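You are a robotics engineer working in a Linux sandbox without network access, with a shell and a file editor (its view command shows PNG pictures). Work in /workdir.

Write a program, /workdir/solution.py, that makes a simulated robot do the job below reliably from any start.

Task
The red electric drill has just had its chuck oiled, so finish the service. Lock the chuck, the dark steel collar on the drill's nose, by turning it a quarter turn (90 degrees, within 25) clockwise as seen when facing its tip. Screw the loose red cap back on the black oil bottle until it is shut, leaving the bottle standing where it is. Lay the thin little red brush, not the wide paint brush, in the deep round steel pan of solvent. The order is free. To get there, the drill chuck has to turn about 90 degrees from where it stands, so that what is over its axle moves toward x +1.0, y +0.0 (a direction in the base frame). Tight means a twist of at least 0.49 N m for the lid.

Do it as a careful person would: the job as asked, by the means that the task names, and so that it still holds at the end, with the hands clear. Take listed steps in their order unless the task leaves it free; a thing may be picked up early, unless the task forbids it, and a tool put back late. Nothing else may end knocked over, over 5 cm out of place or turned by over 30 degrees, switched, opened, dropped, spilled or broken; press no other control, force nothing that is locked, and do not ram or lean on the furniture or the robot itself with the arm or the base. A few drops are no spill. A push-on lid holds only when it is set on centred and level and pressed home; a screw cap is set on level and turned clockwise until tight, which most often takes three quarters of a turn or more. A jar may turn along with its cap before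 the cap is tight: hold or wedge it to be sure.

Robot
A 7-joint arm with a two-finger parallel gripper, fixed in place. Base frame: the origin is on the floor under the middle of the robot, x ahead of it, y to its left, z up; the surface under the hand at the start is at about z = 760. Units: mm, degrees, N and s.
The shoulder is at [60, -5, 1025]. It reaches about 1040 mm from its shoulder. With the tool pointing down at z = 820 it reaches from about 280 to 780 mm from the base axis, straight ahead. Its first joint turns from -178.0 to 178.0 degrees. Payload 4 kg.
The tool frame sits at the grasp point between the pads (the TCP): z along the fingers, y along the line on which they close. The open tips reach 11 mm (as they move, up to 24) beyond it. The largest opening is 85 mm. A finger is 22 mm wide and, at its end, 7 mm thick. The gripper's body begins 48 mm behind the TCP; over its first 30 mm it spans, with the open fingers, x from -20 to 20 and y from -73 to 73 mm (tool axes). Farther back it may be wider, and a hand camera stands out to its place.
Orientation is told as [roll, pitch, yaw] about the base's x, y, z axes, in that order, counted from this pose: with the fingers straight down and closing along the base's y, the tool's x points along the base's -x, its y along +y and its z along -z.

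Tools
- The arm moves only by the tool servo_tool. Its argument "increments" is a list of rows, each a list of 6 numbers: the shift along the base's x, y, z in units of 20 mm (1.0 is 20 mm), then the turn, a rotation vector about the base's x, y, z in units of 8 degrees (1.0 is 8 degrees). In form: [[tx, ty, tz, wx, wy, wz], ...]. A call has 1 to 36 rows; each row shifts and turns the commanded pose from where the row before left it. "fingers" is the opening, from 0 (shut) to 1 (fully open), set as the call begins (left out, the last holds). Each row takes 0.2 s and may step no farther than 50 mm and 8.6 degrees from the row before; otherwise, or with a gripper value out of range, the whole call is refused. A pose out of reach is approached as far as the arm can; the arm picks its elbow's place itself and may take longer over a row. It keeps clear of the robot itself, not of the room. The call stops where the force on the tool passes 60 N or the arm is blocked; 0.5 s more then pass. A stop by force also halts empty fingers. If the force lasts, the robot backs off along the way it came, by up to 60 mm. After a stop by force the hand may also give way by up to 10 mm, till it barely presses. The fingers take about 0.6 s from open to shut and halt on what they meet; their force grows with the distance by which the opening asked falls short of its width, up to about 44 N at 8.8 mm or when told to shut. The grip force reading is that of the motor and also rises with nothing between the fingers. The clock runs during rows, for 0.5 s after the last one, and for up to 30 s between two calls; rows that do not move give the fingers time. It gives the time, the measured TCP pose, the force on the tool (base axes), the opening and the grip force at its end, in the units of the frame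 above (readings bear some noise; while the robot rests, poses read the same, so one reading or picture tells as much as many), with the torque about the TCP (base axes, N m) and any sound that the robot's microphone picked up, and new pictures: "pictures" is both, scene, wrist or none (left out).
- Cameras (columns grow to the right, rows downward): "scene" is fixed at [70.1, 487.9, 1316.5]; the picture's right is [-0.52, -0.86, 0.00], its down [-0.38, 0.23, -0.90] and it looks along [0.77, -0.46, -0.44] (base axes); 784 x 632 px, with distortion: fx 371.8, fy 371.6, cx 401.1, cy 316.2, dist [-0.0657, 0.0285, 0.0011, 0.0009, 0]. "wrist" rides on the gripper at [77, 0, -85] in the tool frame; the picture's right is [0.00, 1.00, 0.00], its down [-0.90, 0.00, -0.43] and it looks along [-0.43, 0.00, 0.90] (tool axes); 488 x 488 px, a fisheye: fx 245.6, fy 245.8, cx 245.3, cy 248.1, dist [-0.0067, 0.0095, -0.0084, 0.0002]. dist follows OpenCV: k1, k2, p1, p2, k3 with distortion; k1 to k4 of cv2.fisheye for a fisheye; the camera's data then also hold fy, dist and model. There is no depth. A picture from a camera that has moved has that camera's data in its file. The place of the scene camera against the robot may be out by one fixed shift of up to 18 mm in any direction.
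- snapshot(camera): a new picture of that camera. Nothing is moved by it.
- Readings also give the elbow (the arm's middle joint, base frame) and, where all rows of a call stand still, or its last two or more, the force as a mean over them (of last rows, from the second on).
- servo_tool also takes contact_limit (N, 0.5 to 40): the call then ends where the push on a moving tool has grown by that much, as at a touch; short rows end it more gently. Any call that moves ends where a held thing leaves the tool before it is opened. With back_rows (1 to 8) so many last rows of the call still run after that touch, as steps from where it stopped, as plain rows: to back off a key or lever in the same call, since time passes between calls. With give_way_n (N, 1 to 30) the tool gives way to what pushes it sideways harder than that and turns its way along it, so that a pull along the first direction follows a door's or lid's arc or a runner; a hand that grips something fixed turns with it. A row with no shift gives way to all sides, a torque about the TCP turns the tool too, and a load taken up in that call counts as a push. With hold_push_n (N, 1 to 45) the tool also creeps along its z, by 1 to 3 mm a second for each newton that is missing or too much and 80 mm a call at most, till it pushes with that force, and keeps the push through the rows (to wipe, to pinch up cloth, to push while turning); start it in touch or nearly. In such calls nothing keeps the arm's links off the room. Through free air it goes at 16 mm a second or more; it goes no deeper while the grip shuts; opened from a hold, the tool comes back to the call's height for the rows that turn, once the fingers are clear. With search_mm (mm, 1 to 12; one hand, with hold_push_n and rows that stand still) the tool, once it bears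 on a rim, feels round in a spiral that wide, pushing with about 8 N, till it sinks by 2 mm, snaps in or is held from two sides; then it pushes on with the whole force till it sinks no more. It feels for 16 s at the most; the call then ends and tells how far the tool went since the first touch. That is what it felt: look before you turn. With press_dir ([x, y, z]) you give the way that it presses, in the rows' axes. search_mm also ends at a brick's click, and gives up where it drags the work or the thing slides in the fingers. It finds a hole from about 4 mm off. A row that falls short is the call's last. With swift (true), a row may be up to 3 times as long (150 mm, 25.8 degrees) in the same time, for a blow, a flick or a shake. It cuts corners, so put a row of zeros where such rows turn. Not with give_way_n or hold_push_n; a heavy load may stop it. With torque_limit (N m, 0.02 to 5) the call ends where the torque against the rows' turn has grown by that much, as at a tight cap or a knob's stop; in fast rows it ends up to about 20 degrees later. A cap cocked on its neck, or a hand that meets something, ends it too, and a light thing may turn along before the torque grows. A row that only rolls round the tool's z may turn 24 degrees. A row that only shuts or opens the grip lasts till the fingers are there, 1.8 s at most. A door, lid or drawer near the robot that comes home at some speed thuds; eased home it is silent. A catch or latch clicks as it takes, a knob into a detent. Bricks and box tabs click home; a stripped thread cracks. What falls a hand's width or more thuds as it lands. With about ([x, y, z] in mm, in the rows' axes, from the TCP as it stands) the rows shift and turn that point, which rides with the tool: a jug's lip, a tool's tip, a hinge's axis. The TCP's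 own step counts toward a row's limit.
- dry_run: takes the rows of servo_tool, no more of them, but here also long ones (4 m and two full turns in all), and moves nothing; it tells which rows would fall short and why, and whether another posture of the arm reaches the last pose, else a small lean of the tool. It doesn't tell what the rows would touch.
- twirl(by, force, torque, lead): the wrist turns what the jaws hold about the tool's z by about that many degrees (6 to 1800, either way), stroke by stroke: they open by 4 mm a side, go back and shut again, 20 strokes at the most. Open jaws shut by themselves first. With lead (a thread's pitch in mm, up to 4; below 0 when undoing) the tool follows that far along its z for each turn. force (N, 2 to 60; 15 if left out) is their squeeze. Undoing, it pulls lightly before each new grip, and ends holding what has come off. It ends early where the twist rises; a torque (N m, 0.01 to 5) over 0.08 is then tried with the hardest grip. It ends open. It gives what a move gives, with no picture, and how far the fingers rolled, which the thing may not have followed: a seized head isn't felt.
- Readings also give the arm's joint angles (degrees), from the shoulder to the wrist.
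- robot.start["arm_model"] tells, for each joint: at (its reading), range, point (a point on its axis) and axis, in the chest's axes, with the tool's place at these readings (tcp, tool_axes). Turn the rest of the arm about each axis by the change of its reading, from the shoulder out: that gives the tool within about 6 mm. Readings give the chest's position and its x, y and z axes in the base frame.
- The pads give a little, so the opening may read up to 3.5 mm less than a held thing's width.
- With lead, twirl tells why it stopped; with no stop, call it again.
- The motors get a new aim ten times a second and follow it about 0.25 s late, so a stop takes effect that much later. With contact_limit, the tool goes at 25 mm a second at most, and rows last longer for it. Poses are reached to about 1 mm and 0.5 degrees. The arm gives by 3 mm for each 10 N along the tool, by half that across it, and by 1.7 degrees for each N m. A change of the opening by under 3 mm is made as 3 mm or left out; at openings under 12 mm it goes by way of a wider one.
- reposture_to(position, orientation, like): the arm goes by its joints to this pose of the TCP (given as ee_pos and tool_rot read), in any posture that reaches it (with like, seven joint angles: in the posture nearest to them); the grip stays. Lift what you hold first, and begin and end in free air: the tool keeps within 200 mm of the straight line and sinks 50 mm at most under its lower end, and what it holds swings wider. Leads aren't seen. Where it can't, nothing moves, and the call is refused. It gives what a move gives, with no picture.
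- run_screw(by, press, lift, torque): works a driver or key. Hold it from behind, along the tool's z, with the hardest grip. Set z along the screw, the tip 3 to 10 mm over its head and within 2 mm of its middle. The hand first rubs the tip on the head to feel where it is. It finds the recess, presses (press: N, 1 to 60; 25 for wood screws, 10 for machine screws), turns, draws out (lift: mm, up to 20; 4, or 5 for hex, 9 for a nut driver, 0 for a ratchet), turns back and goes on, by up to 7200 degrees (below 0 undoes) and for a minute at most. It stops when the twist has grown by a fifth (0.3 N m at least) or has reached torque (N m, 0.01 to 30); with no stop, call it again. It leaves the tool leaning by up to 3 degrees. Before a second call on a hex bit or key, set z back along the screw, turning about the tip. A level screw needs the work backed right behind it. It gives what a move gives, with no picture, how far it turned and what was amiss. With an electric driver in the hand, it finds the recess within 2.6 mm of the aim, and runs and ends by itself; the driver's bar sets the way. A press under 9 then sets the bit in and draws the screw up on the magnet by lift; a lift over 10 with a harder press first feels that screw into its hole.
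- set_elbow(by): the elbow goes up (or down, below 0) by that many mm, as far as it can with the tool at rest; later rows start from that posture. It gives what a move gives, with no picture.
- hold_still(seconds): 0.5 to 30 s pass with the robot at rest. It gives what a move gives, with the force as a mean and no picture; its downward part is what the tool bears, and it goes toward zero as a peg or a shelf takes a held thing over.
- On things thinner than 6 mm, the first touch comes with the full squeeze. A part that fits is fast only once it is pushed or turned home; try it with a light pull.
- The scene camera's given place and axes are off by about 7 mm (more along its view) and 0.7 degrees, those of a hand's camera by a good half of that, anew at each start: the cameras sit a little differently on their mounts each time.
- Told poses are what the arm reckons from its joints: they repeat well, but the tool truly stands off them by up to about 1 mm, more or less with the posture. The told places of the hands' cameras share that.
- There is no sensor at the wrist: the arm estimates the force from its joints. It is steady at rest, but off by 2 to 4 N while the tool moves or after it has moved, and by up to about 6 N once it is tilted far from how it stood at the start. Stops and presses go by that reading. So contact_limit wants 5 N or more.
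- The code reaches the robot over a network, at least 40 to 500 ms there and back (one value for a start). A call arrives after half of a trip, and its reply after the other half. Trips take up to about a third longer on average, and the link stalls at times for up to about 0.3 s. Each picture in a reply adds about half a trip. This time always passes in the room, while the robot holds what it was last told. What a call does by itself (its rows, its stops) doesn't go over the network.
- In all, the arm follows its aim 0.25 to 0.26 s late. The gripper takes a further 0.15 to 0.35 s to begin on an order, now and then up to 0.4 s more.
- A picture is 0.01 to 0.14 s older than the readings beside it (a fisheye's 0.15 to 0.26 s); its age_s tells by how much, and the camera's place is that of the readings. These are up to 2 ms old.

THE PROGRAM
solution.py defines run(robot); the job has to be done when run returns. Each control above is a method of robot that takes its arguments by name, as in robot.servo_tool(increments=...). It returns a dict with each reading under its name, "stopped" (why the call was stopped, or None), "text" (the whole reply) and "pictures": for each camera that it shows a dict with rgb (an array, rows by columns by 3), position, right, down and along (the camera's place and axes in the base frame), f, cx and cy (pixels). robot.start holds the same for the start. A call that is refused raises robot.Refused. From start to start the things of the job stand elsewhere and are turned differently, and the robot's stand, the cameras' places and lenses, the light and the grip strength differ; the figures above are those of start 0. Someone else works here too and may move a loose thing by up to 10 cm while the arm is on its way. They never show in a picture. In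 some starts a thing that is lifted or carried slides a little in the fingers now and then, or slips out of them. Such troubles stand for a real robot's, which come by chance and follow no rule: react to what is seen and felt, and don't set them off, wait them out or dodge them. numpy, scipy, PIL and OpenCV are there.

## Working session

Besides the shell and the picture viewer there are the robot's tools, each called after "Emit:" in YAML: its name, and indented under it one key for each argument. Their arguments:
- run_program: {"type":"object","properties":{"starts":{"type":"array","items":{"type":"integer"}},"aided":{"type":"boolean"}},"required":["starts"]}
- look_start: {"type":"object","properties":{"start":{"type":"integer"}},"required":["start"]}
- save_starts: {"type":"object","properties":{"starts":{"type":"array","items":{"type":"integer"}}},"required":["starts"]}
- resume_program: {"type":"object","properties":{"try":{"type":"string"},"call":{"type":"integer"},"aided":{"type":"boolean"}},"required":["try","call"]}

Start 0 reads:
time_s: 0.0
ee_pos: [343.6, -153.8, 1203.9]
tool_rot: [0.0, -0.1, -0.1]
contact_force: [0.0, 0.0, 0.0]
torque: [0.0, 0.0, 0.0]
width: 85.0
gripper_force: 0.2
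joint angles: [-3.0, 1.5, 26.9, 76.2, -0.7, 102.4, -150.3]
elbow: [73.9, -7.2, 1445.0]
chest position: [0.0, -0.0, 1024.7]
chest axes: [[1.0, 0.0, 0.0], [0.0, 1.0, 0.0], [0.0, 0.0, 1.0]]
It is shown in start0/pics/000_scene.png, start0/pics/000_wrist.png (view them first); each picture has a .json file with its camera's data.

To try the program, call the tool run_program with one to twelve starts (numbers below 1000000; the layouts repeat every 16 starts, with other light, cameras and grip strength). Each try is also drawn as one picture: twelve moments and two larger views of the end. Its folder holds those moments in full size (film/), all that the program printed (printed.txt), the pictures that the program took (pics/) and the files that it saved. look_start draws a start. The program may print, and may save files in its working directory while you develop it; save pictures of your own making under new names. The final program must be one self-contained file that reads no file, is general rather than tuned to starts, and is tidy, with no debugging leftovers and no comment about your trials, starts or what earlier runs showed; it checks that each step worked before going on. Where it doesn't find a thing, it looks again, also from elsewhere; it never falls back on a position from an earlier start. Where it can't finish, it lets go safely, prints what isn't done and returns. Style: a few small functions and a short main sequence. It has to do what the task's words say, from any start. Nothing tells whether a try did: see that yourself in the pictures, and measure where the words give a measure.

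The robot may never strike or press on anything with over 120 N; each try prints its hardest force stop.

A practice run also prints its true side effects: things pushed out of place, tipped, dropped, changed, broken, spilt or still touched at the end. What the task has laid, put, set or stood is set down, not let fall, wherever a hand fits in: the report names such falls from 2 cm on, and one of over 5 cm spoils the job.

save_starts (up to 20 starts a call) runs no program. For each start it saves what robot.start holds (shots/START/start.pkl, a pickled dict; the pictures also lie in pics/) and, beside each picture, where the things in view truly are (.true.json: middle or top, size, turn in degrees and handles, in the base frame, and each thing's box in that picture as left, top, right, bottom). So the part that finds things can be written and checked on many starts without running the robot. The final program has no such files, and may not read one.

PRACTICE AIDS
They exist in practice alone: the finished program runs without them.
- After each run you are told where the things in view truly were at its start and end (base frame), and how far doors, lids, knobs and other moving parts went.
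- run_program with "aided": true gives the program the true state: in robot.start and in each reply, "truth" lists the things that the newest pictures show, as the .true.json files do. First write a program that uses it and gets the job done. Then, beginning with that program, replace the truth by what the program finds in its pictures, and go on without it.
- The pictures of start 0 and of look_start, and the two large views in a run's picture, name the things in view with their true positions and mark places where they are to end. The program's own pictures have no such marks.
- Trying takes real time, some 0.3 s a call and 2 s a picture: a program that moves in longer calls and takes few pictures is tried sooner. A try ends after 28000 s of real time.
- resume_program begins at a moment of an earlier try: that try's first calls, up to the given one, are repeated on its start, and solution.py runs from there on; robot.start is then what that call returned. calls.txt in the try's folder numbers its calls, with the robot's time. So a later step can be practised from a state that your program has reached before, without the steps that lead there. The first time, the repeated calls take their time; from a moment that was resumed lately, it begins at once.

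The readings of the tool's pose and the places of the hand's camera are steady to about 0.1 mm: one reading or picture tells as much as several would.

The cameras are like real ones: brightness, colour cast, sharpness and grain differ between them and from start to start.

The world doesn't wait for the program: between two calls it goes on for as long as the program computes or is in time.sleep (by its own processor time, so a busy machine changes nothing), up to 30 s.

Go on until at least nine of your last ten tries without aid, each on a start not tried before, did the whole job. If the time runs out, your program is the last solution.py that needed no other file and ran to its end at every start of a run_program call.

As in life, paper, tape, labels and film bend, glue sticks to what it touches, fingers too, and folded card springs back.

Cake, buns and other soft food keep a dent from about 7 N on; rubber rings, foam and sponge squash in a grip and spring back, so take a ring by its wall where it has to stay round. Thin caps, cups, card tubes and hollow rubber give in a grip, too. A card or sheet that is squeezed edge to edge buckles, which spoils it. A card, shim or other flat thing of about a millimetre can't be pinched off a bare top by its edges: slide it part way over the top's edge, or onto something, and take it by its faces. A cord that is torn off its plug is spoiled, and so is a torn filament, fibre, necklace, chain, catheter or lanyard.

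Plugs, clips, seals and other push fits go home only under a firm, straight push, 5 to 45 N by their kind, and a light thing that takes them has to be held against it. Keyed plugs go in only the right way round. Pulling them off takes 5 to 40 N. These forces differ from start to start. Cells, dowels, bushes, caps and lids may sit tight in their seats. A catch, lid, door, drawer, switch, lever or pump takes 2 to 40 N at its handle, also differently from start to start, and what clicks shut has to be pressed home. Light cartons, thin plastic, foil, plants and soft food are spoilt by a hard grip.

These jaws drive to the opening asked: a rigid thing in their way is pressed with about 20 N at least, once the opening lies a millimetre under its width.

```bash
cd /workdir; ls -laR . | head -50; cat start0/pics/*.json; nproc; python3 -c "import cv2, scipy, numpy; print(cv2.__version__, scipy.__version__, numpy.__version__)"; pip list 2>/dev/null
```

```text
.:
total 16
drwxr-xr-x  4 agent agent 4096 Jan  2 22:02 .
drwxr-xr-x 22 root  root  4096 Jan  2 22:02 ..
drwxr-xr-x  2 agent agent 4096 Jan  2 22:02 pics
drwxr-xr-x  3 agent agent 4096 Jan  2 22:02 start0

./pics:
total 8
drwxr-xr-x 2 agent agent 4096 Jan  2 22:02 .
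drwxr-xr-x 4 agent agent 4096 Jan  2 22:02 ..

./start0:
total 12
drwxr-xr-x 3 agent agent 4096 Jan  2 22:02 .
drwxr-xr-x 4 agent agent 4096 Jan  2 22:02 ..
drwxr-xr-x 2 agent agent 4096 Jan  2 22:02 pics

./start0/pics:
total 1056
drwxr-xr-x 2 agent agent   4096 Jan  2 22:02 .
drwxr-xr-x 3 agent agent   4096 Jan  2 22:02 ..
-rw-r--r-- 1 agent agent    273 Jan  1  1970 000_scene.json
-rw-r--r-- 1 agent agent 760343 Jan  1  1970 000_scene.png
-rw-r--r-- 1 agent agent    273 Jan  1  1970 000_wrist.json
-rw-r--r-- 1 agent agent 300132 Jan  1  1970 000_wrist.png
{"position": [70.1, 487.9, 1316.5], "right": [-0.5153, -0.857, 0.0], "down": [-0.3752, 0.2256, -0.8991], "along": [0.7705, -0.4633, -0.4378], "f": 371.8, "cx": 401.1, "cy": 316.2, "fy": 371.6, "dist": [-0.0657, 0.0285, 0.0011, 0.0009, 0], "model": "radial", "age_s": 0.106}{"position": [267.3, -152.6, 1287.4], "right": [0.0012, 1.0, -0.0007], "down": [0.9021, -0.0008, 0.4314], "along": [0.4314, -0.0012, -0.9021], "f": 245.6, "cx": 245.3, "cy": 248.1, "fy": 245.8, "dist": [-0.0067, 0.0095, -0.0084, 0.0002], "model": "fisheye", "age_s": 0.216}2
4.12.0 1.16.1 2.3.5
```

View /workdir/start0/pics/000_scene.png

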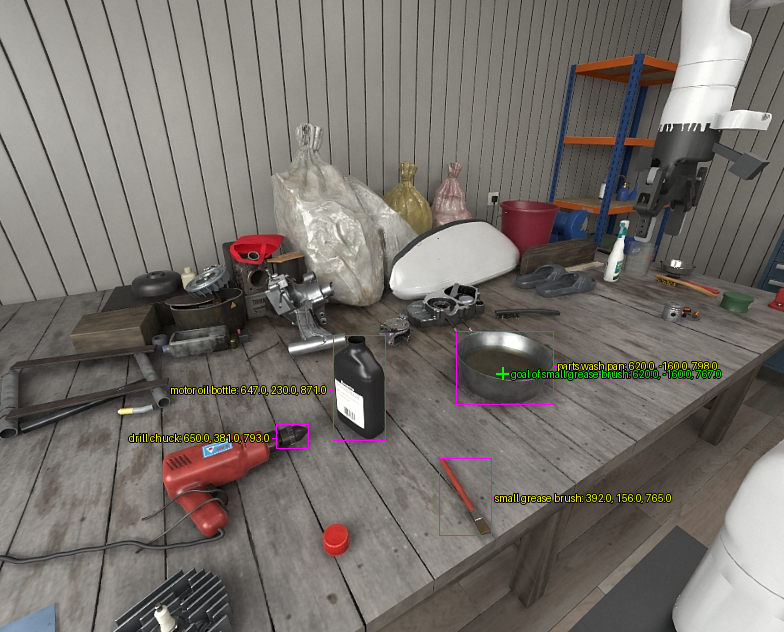

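View /workdir/start0/pics/000_wrist.png

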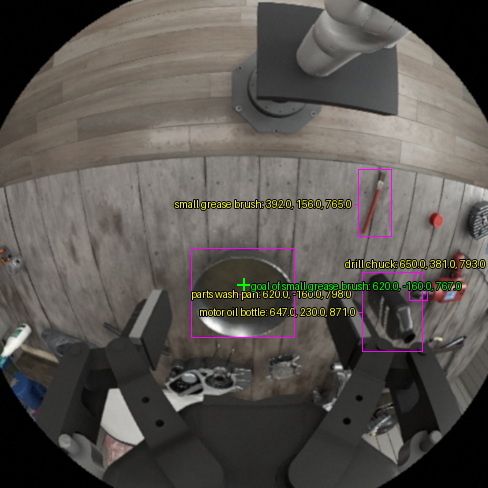

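Emit:
save_starts:
  starts: [0,1,2,3,4,5,6,7,8,9,10,11,12,13,14,15]

```text
shots/0: start.pkl, pics/000_scene.true.json, pics/000_wrist.true.json
shots/1: start.pkl, pics/000_scene.true.json, pics/000_wrist.true.json
shots/2: start.pkl, pics/000_scene.true.json, pics/000_wrist.true.json
shots/3: start.pkl, pics/000_scene.true.json, pics/000_wrist.true.json
shots/4: start.pkl, pics/000_scene.true.json, pics/000_wrist.true.json
shots/5: start.pkl, pics/000_scene.true.json, pics/000_wrist.true.json
shots/6: start.pkl, pics/000_scene.true.json, pics/000_wrist.true.json
shots/7: start.pkl, pics/000_scene.true.json, pics/000_wrist.true.json
shots/8: start.pkl, pics/000_scene.true.json, pics/000_wrist.true.json
shots/9: start.pkl, pics/000_scene.true.json, pics/000_wrist.true.json
shots/10: start.pkl, pics/000_scene.true.json, pics/000_wrist.true.json
shots/11: start.pkl, pics/000_scene.true.json, pics/000_wrist.true.json
shots/12: start.pkl, pics/000_scene.true.json, pics/000_wrist.true.json
shots/13: start.pkl, pics/000_scene.true.json, pics/000_wrist.true.json
shots/14: start.pkl, pics/000_scene.true.json, pics/000_wrist.true.json
shots/15: start.pkl, pics/000_scene.true.json, pics/000_wrist.true.json
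```

```bash
cd /workdir; ls shots/0 shots/0/pics; cat shots/0/pics/000_scene.true.json; echo; cat shots/0/pics/000_wrist.true.json; echo; python3 -c "
import pickle
d=pickle.load(open('shots/0/start.pkl','rb'))
for k,v in d.items():
    if k=='pictures':
        for c,p in v.items(): print(c,{a:(b if a!='rgb' else b.shape) for a,b in p.items()})
    else: print(k,v)
"
```

```text
shots/0:
pics
start.pkl

shots/0/pics:
000_scene.json
000_scene.png
000_scene.true.json
000_wrist.json
000_wrist.png
000_wrist.true.json
{"time_s": 0.0, "things": [{"name": "drill chuck", "centre": [650.0, 381.0, 793.0], "moves": "turns", "axis": [0.0, -1.0, 0.0], "pivot": [650.0, 427.0, 793.0], "now": -0.0, "shut_open": [0.0, 360.0], "box": [276, 424, 308, 448]}, {"name": "motor oil bottle", "centre": [647.0, 230.0, 871.0], "size": [117.0, 58.0, 223.0], "yaw": 16.0, "tilt": 0, "foot_top_z": [760.0, 983.0], "box": [333, 335, 385, 440]}, {"name": "small grease brush", "centre": [392.0, 156.0, 765.0], "size": [161.0, 16.0, 10.0], "yaw": 169.0, "tilt": 0, "foot_top_z": [760.0, 770.0], "box": [439, 458, 491, 535]}, {"name": "parts wash pan", "centre": [620.0, -160.0, 798.0], "size": [240.0, 234.0, 76.0], "yaw": -24.0, "tilt": 0, "foot_top_z": [760.0, 836.0], "box": [456, 331, 553, 404]}]}
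{"time_s": 0.0, "things": [{"name": "drill chuck", "centre": [650.0, 381.0, 793.0], "moves": "turns", "axis": [0.0, -1.0, 0.0], "pivot": [650.0, 427.0, 793.0], "now": -0.0, "shut_open": [0.0, 360.0], "box": [409, 286, 427, 300]}, {"name": "motor oil bottle", "centre": [647.0, 230.0, 871.0], "size": [117.0, 58.0, 223.0], "yaw": 16.0, "tilt": 0, "foot_top_z": [760.0, 983.0], "box": [362, 272, 422, 351]}, {"name": "small grease brush", "centre": [392.0, 156.0, 765.0], "size": [161.0, 16.0, 10.0], "yaw": 169.0, "tilt": 0, "foot_top_z": [760.0, 770.0], "box": [358, 169, 391, 236]}, {"name": "parts wash pan", "centre": [620.0, -160.0, 798.0], "size": [240.0, 234.0, 76.0], "yaw": -24.0, "tilt": 0, "foot_top_z": [760.0, 836.0], "box": [191, 248, 294, 337]}]}
stopped None
text time_s: 0.0
ee_pos: [343.6, -153.8, 1203.9]
tool_rot: [0.0, -0.1, -0.1]
contact_force: [0.0, 0.0, 0.0]
torque: [0.0, 0.0, 0.0]
width: 85.0
gripper_force: 0.2
joint angles: [-3.0, 1.5, 26.9, 76.2, -0.7, 102.4, -150.3]
elbow: [73.9, -7.2, 1445.0]
chest position: [0.0, -0.0, 1024.7]
chest axes: [[1.0, 0.0, 0.0], [0.0, 1.0, 0.0], [0.0, 0.0, 1.0]]
time_s 0.0
ee_pos [343.6, -153.8, 1203.9]
tool_rot [0.0, -0.1, -0.1]
contact_force [0.0, 0.0, 0.0]
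torque [0.0, 0.0, 0.0]
width 85.0
gripper_force 0.2
joint angles [-3.0, 1.5, 26.9, 76.2, -0.7, 102.4, -150.3]
elbow [73.9, -7.2, 1445.0]
chest position [0.0, -0.0, 1024.7]
chest axes [[1.0, 0.0, 0.0], [0.0, 1.0, 0.0], [0.0, 0.0, 1.0]]
scene {'position': array([  70.1,  487.9, 1316.5]), 'right': array([-0.5153, -0.857 ,  0.    ]), 'down': array([-0.3752,  0.2256, -0.8991]), 'along': array([ 0.7705, -0.4633, -0.4378]), 'f': 371.8, 'cx': 401.1, 'cy': 316.2, 'fy': 371.6, 'dist': array([-0.0657,  0.0285,  0.0011,  0.0009,  0.    ]), 'model': 'radial', 'age_s': 0.106, 'rgb': (632, 784, 3)}
wrist {'position': array([ 267.3, -152.6, 1287.4]), 'right': array([ 1.2e-03,  1.0e+00, -7.0e-04]), 'down': array([ 9.021e-01, -8.000e-04,  4.314e-01]), 'along': array([ 0.4314, -0.0012, -0.9021]), 'f': 245.6, 'cx': 245.3, 'cy': 248.1, 'fy': 245.8, 'dist': array([-0.0067,  0.0095, -0.0084,  0.0002]), 'model': 'fisheye', 'age_s': 0.216, 'rgb': (488, 488, 3)}
arm_model {'at': [-3.04, 1.51, 26.95, 76.16, -0.73, 102.42, -150.27], 'range': [[-175.0, 175.0], [-126.0, 126.0], [-175.0, 175.0], [2.0, 145.0], [-175.0, 175.0], [-117.0, 117.0], [-175.0, 175.0]], 'point': [[60.0, 0.0, -128.4], [59.7, -5.4, 0.0], [64.9, -12.0, 210.3], [73.7, -6.8, 420.5], [253.4, -102.5, 465.5], [343.2, -153.8, 488.5], [343.5, -153.7, 321.0]], 'axis': [[0.0, 0.0, 1.0], [0.053, 0.9986, 0.0], [-0.0264, 0.0014, -0.9997], [0.4997, 0.8661, -0.012], [-0.847, 0.4856, -0.2163], [0.4973, 0.8676, 0.0004], [-0.0014, 0.0003, 1.0]], 'slides': [False, False, False, False, False, False, False], 'tcp': [343.7, -153.7, 179.0], 'tool_axes': [[-1.0, 0.0016, -0.0014], [0.0016, 1.0, -0.0003], [0.0014, -0.0003, -1.0]]}
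```

```bash
cd /workdir; python3 -c "
import pickle,json,numpy as np,cv2
ims=[];ws=[]
for s in range(16):
    d=pickle.load(open(f'shots/{s}/start.pkl','rb'))
    print(s,d['ee_pos'],d['tool_rot'],d['joint angles'],d['chest position'],d['pictures']['scene']['position'],d['pictures']['scene']['along'],d['pictures']['scene']['f'])
    seen={}
    for c in ('scene','wrist'):
        for t in json.load(open(f'shots/{s}/pics/000_{c}.true.json'))['things']: seen[t['name']]=t
    for t in seen.values(): print('    ',{k:v for k,v in t.items() if k not in('box','tilt','moves','shut_open')})
    ims.append(d['pictures']['scene']['rgb']);ws.append(d['pictures']['wrist']['rgb'])
for k in range(4):
    m=np.vstack([np.hstack(ims[4*k+2*i:4*k+2*i+2]) for i in range(2)])
    cv2.imwrite(f'pics/m_scene{k}.png',m[:,:,::-1])
m=np.vstack([np.hstack(ws[4*i:4*i+4]) for i in range(4)])
cv2.imwrite(f'pics/m_wrist.png',m[:,:,::-1])
"
```

```text
0 [343.6, -153.8, 1203.9] [0.0, -0.1, -0.1] [-3.0, 1.5, 26.9, 76.2, -0.7, 102.4, -150.3] [0.0, -0.0, 1024.7] [  70.1  487.9 1316.5] [ 0.7705 -0.4633 -0.4378] 371.8
     {'name': 'drill chuck', 'centre': [650.0, 381.0, 793.0], 'axis': [0.0, -1.0, 0.0], 'pivot': [650.0, 427.0, 793.0], 'now': -0.0}
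     {'name': 'motor oil bottle', 'centre': [647.0, 230.0, 871.0], 'size': [117.0, 58.0, 223.0], 'yaw': 16.0, 'foot_top_z': [760.0, 983.0]}
     {'name': 'small grease brush', 'centre': [392.0, 156.0, 765.0], 'size': [161.0, 16.0, 10.0], 'yaw': 169.0, 'foot_top_z': [760.0, 770.0]}
     {'name': 'parts wash pan', 'centre': [620.0, -160.0, 798.0], 'size': [240.0, 234.0, 76.0], 'yaw': -24.0, 'foot_top_z': [760.0, 836.0]}
1 [191.6, 324.3, 1121.0] [0.1, 0.1, 0.0] [67.5, 4.9, 0.0, 87.6, -0.1, 87.5, 112.4] [0.1, -0.0, 1024.6] [ 230.2  482.9 1471. ] [ 0.3894 -0.6539 -0.6487] 332.6
     {'name': 'drill chuck', 'centre': [650.0, 381.0, 793.0], 'axis': [0.0, -1.0, 0.0], 'pivot': [650.0, 427.0, 793.0], 'now': -0.0}
     {'name': 'motor oil bottle', 'centre': [615.0, 203.0, 871.0], 'size': [117.0, 58.0, 223.0], 'yaw': -27.0, 'foot_top_z': [760.0, 983.0]}
     {'name': 'small grease brush', 'centre': [403.0, 273.0, 765.0], 'size': [161.0, 16.0, 10.0], 'yaw': -178.0, 'foot_top_z': [760.0, 770.0]}
     {'name': 'parts wash pan', 'centre': [587.0, -175.0, 798.0], 'size': [240.0, 234.0, 76.0], 'yaw': -27.0, 'foot_top_z': [760.0, 836.0]}
     {'name': 'lid', 'centre': [420.0, 380.0, 771.0], 'size': [40.0, 40.0, 22.0], 'yaw': -90.0, 'foot_top_z': [760.0, 782.0]}
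2 [375.3, -35.7, 1187.4] [0.0, -0.1, -0.2] [104.1, -28.1, 68.7, 81.2, 27.6, 107.6, 151.0] [-0.1, -0.0, 1024.9] [ 408.8  481.2 1312. ] [ 0.3368 -0.7163 -0.6112] 331.3
     {'name': 'drill chuck', 'centre': [600.0, 331.0, 793.0], 'axis': [0.0, -1.0, 0.0], 'pivot': [600.0, 377.0, 793.0], 'now': -0.0}
     {'name': 'motor oil bottle', 'centre': [570.0, 171.0, 871.0], 'size': [117.0, 58.0, 223.0], 'yaw': -112.0, 'foot_top_z': [760.0, 983.0]}
     {'name': 'small grease brush', 'centre': [423.0, 207.0, 765.0], 'size': [161.0, 16.0, 10.0], 'yaw': 77.0, 'foot_top_z': [760.0, 770.0]}
     {'name': 'parts wash pan', 'centre': [578.0, -90.0, 798.0], 'size': [240.0, 234.0, 76.0], 'yaw': -13.0, 'foot_top_z': [760.0, 836.0]}
3 [357.7, 117.4, 1173.8] [0.1, 0.2, 0.1] [2.1, 1.8, -19.7, 81.4, 0.4, 97.0, 158.4] [-0.0, 0.0, 1024.9] [  58.8  627.3 1318.4] [ 0.3329 -0.8682 -0.3679] 384.0
     {'name': 'drill chuck', 'centre': [650.0, 331.0, 793.0], 'axis': [0.0, -1.0, 0.0], 'pivot': [650.0, 377.0, 793.0], 'now': -0.0}
     {'name': 'motor oil bottle', 'centre': [602.0, 206.0, 871.0], 'size': [117.0, 58.0, 223.0], 'yaw': 85.0, 'foot_top_z': [760.0, 983.0]}
     {'name': 'small grease brush', 'centre': [626.0, 49.0, 765.0], 'size': [161.0, 16.0, 10.0], 'yaw': -168.0, 'foot_top_z': [760.0, 770.0]}
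     {'name': 'parts wash pan', 'centre': [572.0, -248.0, 798.0], 'size': [240.0, 234.0, 76.0], 'yaw': 174.0, 'foot_top_z': [760.0, 836.0]}
4 [390.3, 242.5, 1159.0] [0.0, 0.0, 0.1] [30.3, 13.7, -8.1, 70.2, 1.9, 96.2, 142.1] [0.1, -0.0, 1024.8] [  66.6  633.9 1315.9] [ 0.6368 -0.6158 -0.464 ] 374.6
     {'name': 'drill chuck', 'centre': [700.0, 331.0, 793.0], 'axis': [0.0, -1.0, 0.0], 'pivot': [700.0, 377.0, 793.0], 'now': -0.0}
     {'name': 'motor oil bottle', 'centre': [638.0, 149.0, 871.0], 'size': [117.0, 58.0, 223.0], 'yaw': -73.0, 'foot_top_z': [760.0, 983.0]}
     {'name': 'small grease brush', 'centre': [429.0, 183.0, 765.0], 'size': [161.0, 16.0, 10.0], 'yaw': -133.0, 'foot_top_z': [760.0, 770.0]}
     {'name': 'parts wash pan', 'centre': [661.0, -99.0, 798.0], 'size': [240.0, 234.0, 76.0], 'yaw': 159.0, 'foot_top_z': [760.0, 836.0]}
     {'name': 'lid', 'centre': [470.0, 330.0, 771.0], 'size': [40.0, 40.0, 22.0], 'yaw': -90.0, 'foot_top_z': [760.0, 782.0]}
5 [365.7, -90.9, 1192.1] [0.0, -0.1, 0.0] [2.1, 0.7, 19.3, 79.0, -0.3, 100.2, -162.8] [0.1, 0.0, 1024.9] [ 404.1  480.1 1311.4] [ 0.1574 -0.7576 -0.6334] 303.2
     {'name': 'drill chuck', 'centre': [600.0, 381.0, 793.0], 'axis': [0.0, -1.0, 0.0], 'pivot': [600.0, 427.0, 793.0], 'now': -0.0}
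     {'name': 'motor oil bottle', 'centre': [627.0, 270.0, 871.0], 'size': [117.0, 58.0, 223.0], 'yaw': -10.0, 'foot_top_z': [760.0, 983.0]}
     {'name': 'small grease brush', 'centre': [360.0, 319.0, 765.0], 'size': [161.0, 16.0, 10.0], 'yaw': -13.0, 'foot_top_z': [760.0, 770.0]}
     {'name': 'parts wash pan', 'centre': [553.0, -14.0, 798.0], 'size': [240.0, 234.0, 76.0], 'yaw': -75.0, 'foot_top_z': [760.0, 836.0]}
6 [420.4, 187.7, 1182.3] [0.0, 0.0, -0.1] [10.7, 14.9, -24.2, 65.5, 6.1, 100.8, 146.9] [-0.1, 0.0, 1024.8] [  60.4  628.6 1317.2] [ 0.3958 -0.8206 -0.4123] 434.4
     {'name': 'drill chuck', 'centre': [650.0, 331.0, 793.0], 'axis': [0.0, -1.0, 0.0], 'pivot': [650.0, 377.0, 793.0], 'now': -0.0}
     {'name': 'motor oil bottle', 'centre': [562.0, 226.0, 871.0], 'size': [117.0, 58.0, 223.0], 'yaw': -71.0, 'foot_top_z': [760.0, 983.0]}
     {'name': 'small grease brush', 'centre': [358.0, -168.0, 765.0], 'size': [161.0, 16.0, 10.0], 'yaw': -73.0, 'foot_top_z': [760.0, 770.0]}
     {'name': 'parts wash pan', 'centre': [744.0, 14.0, 798.0], 'size': [240.0, 234.0, 76.0], 'yaw': -179.0, 'foot_top_z': [760.0, 836.0]}
     {'name': 'lid', 'centre': [420.0, 330.0, 771.0], 'size': [40.0, 40.0, 22.0], 'yaw': -90.0, 'foot_top_z': [760.0, 782.0]}
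7 [373.4, -43.8, 1137.7] [0.0, 0.0, 0.0] [-123.6, -31.5, -68.4, 88.0, -29.9, 102.8, -128.6] [-0.0, 0.1, 1024.8] [ 403.  -479.6 1311.9] [ 0.1141  0.7792 -0.6163] 374.3
     {'name': 'drill chuck', 'centre': [600.0, 381.0, 793.0], 'axis': [0.0, -1.0, 0.0], 'pivot': [600.0, 427.0, 793.0], 'now': -0.0}
     {'name': 'motor oil bottle', 'centre': [664.0, 208.0, 871.0], 'size': [117.0, 58.0, 223.0], 'yaw': -174.0, 'foot_top_z': [760.0, 983.0]}
     {'name': 'small grease brush', 'centre': [362.0, 248.0, 765.0], 'size': [161.0, 16.0, 10.0], 'yaw': 72.0, 'foot_top_z': [760.0, 770.0]}
     {'name': 'parts wash pan', 'centre': [580.0, -60.0, 798.0], 'size': [240.0, 234.0, 76.0], 'yaw': -38.0, 'foot_top_z': [760.0, 836.0]}
8 [372.8, -51.2, 1161.5] [0.0, 0.0, 0.0] [-124.2, -27.8, -70.8, 83.5, -27.1, 104.7, -131.8] [-0.1, 0.0, 1024.6] [ 397.   629.1 1312.6] [-0.1167 -0.8    -0.5886] 322.0
     {'name': 'drill chuck', 'centre': [650.0, 381.0, 793.0], 'axis': [0.0, -1.0, 0.0], 'pivot': [650.0, 427.0, 793.0], 'now': -0.0}
     {'name': 'motor oil bottle', 'centre': [640.0, 196.0, 871.0], 'size': [117.0, 58.0, 223.0], 'yaw': 160.0, 'foot_top_z': [760.0, 983.0]}
     {'name': 'small grease brush', 'centre': [387.0, 119.0, 765.0], 'size': [161.0, 16.0, 10.0], 'yaw': 31.0, 'foot_top_z': [760.0, 770.0]}
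     {'name': 'parts wash pan', 'centre': [662.0, -55.0, 798.0], 'size': [240.0, 234.0, 76.0], 'yaw': 84.0, 'foot_top_z': [760.0, 836.0]}
9 [375.2, -22.6, 1185.4] [0.1, 0.0, -0.1] [105.6, -27.7, 69.1, 81.7, 26.9, 107.0, 149.4] [0.0, 0.1, 1024.9] [  69.1  493.7 1471.3] [ 0.7285 -0.2409 -0.6412] 345.1
     {'name': 'drill chuck', 'centre': [700.0, 431.0, 793.0], 'axis': [0.0, -1.0, 0.0], 'pivot': [700.0, 477.0, 793.0], 'now': -0.0}
     {'name': 'motor oil bottle', 'centre': [622.0, 201.0, 871.0], 'size': [117.0, 58.0, 223.0], 'yaw': -99.0, 'foot_top_z': [760.0, 983.0]}
     {'name': 'small grease brush', 'centre': [489.0, 324.0, 765.0], 'size': [161.0, 16.0, 10.0], 'yaw': 8.0, 'foot_top_z': [760.0, 770.0]}
     {'name': 'parts wash pan', 'centre': [617.0, -120.0, 798.0], 'size': [240.0, 234.0, 76.0], 'yaw': -148.0, 'foot_top_z': [760.0, 836.0]}
10 [372.1, -61.1, 1134.2] [-0.1, -0.1, 0.0] [-125.5, -29.7, -70.4, 88.5, -28.4, 100.7, -128.1] [0.2, -0.0, 1024.9] [ 231.3  484.3 1470.3] [ 0.4302 -0.5991 -0.6753] 399.9
     {'name': 'drill chuck', 'centre': [600.0, 331.0, 793.0], 'axis': [0.0, -1.0, 0.0], 'pivot': [600.0, 377.0, 793.0], 'now': -0.0}
     {'name': 'motor oil bottle', 'centre': [568.0, 171.0, 871.0], 'size': [117.0, 58.0, 223.0], 'yaw': -133.0, 'foot_top_z': [760.0, 983.0]}
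     {'name': 'small grease brush', 'centre': [389.0, 205.0, 765.0], 'size': [161.0, 16.0, 10.0], 'yaw': -73.0, 'foot_top_z': [760.0, 770.0]}
     {'name': 'parts wash pan', 'centre': [578.0, -175.0, 798.0], 'size': [240.0, 234.0, 76.0], 'yaw': -33.0, 'foot_top_z': [760.0, 836.0]}
11 [428.8, -61.2, 1094.4] [0.0, -0.1, 0.2] [-136.4, -37.2, -78.4, 86.9, -37.0, 99.4, -126.0] [-0.0, 0.1, 1024.9] [  66.2  485.7 1313.3] [ 0.6192 -0.5473 -0.563 ] 428.9
     {'name': 'drill chuck', 'centre': [600.0, 381.0, 793.0], 'axis': [0.0, -1.0, 0.0], 'pivot': [600.0, 427.0, 793.0], 'now': -0.0}
     {'name': 'motor oil bottle', 'centre': [569.0, 182.0, 871.0], 'size': [117.0, 58.0, 223.0], 'yaw': 168.0, 'foot_top_z': [760.0, 983.0]}
     {'name': 'small grease brush', 'centre': [447.0, -15.0, 765.0], 'size': [161.0, 16.0, 10.0], 'yaw': -112.0, 'foot_top_z': [760.0, 770.0]}
     {'name': 'parts wash pan', 'centre': [690.0, 6.0, 798.0], 'size': [240.0, 234.0, 76.0], 'yaw': 2.0, 'foot_top_z': [760.0, 836.0]}
12 [377.0, 4.9, 1153.1] [0.1, -0.1, 0.2] [-111.9, -25.5, -73.2, 85.1, -25.0, 101.5, -144.7] [-0.0, -0.1, 1024.8] [ 228.4  632.6 1470.4] [ 0.3241 -0.665  -0.6729] 420.1
     {'name': 'drill chuck', 'centre': [600.0, 431.0, 793.0], 'axis': [0.0, -1.0, 0.0], 'pivot': [600.0, 477.0, 793.0], 'now': -0.0}
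     {'name': 'motor oil bottle', 'centre': [595.0, 318.0, 871.0], 'size': [117.0, 58.0, 223.0], 'yaw': 150.0, 'foot_top_z': [760.0, 983.0]}
     {'name': 'small grease brush', 'centre': [378.0, 249.0, 765.0], 'size': [161.0, 16.0, 10.0], 'yaw': 98.0, 'foot_top_z': [760.0, 770.0]}
     {'name': 'parts wash pan', 'centre': [538.0, -1.0, 798.0], 'size': [240.0, 234.0, 76.0], 'yaw': -113.0, 'foot_top_z': [760.0, 836.0]}
13 [394.3, -235.8, 1114.2] [0.1, 0.0, -0.1] [-13.5, 13.6, 29.3, 79.7, -6.6, 88.5, -137.8] [0.0, -0.0, 1024.6] [ 405.   629.  1313.3] [ 0.1915 -0.8032 -0.564 ] 334.7
     {'name': 'drill chuck', 'centre': [650.0, 381.0, 793.0], 'axis': [0.0, -1.0, 0.0], 'pivot': [650.0, 427.0, 793.0], 'now': -0.0}
     {'name': 'motor oil bottle', 'centre': [611.0, 219.0, 871.0], 'size': [117.0, 58.0, 223.0], 'yaw': 30.0, 'foot_top_z': [760.0, 983.0]}
     {'name': 'small grease brush', 'centre': [453.0, -5.0, 765.0], 'size': [161.0, 16.0, 10.0], 'yaw': 122.0, 'foot_top_z': [760.0, 770.0]}
     {'name': 'parts wash pan', 'centre': [652.0, -64.0, 798.0], 'size': [240.0, 234.0, 76.0], 'yaw': 100.0, 'foot_top_z': [760.0, 836.0]}
14 [402.3, -223.0, 1094.0] [0.0, 0.0, 0.0] [-12.0, 13.5, 28.0, 83.3, -6.4, 84.7, -140.0] [-0.0, 0.1, 1024.8] [ 233.2  483.3 1472.8] [ 0.5064 -0.6402 -0.5776] 323.5
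     {'name': 'drill chuck', 'centre': [650.0, 331.0, 793.0], 'axis': [0.0, -1.0, 0.0], 'pivot': [650.0, 377.0, 793.0], 'now': -0.0}
     {'name': 'motor oil bottle', 'centre': [604.0, 220.0, 871.0], 'size': [117.0, 58.0, 223.0], 'yaw': 67.0, 'foot_top_z': [760.0, 983.0]}
     {'name': 'small grease brush', 'centre': [413.0, -117.0, 765.0], 'size': [161.0, 16.0, 10.0], 'yaw': -49.0, 'foot_top_z': [760.0, 770.0]}
     {'name': 'parts wash pan', 'centre': [644.0, -38.0, 798.0], 'size': [240.0, 234.0, 76.0], 'yaw': -159.0, 'foot_top_z': [760.0, 836.0]}
15 [254.1, 276.8, 1145.9] [0.0, 0.1, 0.0] [54.7, 3.2, 0.0, 84.8, -0.1, 91.9, 125.4] [-0.1, -0.0, 1024.8] [ 399.9  629.7 1311.4] [-0.0048 -0.7747 -0.6323] 359.0
     {'name': 'drill chuck', 'centre': [700.0, 381.0, 793.0], 'axis': [0.0, -1.0, 0.0], 'pivot': [700.0, 427.0, 793.0], 'now': -0.0}
     {'name': 'motor oil bottle', 'centre': [647.0, 182.0, 871.0], 'size': [117.0, 58.0, 223.0], 'yaw': 169.0, 'foot_top_z': [760.0, 983.0]}
     {'name': 'small grease brush', 'centre': [471.0, 212.0, 765.0], 'size': [161.0, 16.0, 10.0], 'yaw': -45.0, 'foot_top_z': [760.0, 770.0]}
     {'name': 'parts wash pan', 'centre': [677.0, -72.0, 798.0], 'size': [240.0, 234.0, 76.0], 'yaw': -170.0, 'foot_top_z': [760.0, 836.0]}
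     {'name': 'lid', 'centre': [470.0, 380.0, 771.0], 'size': [40.0, 40.0, 22.0], 'yaw': -90.0, 'foot_top_z': [760.0, 782.0]}
```

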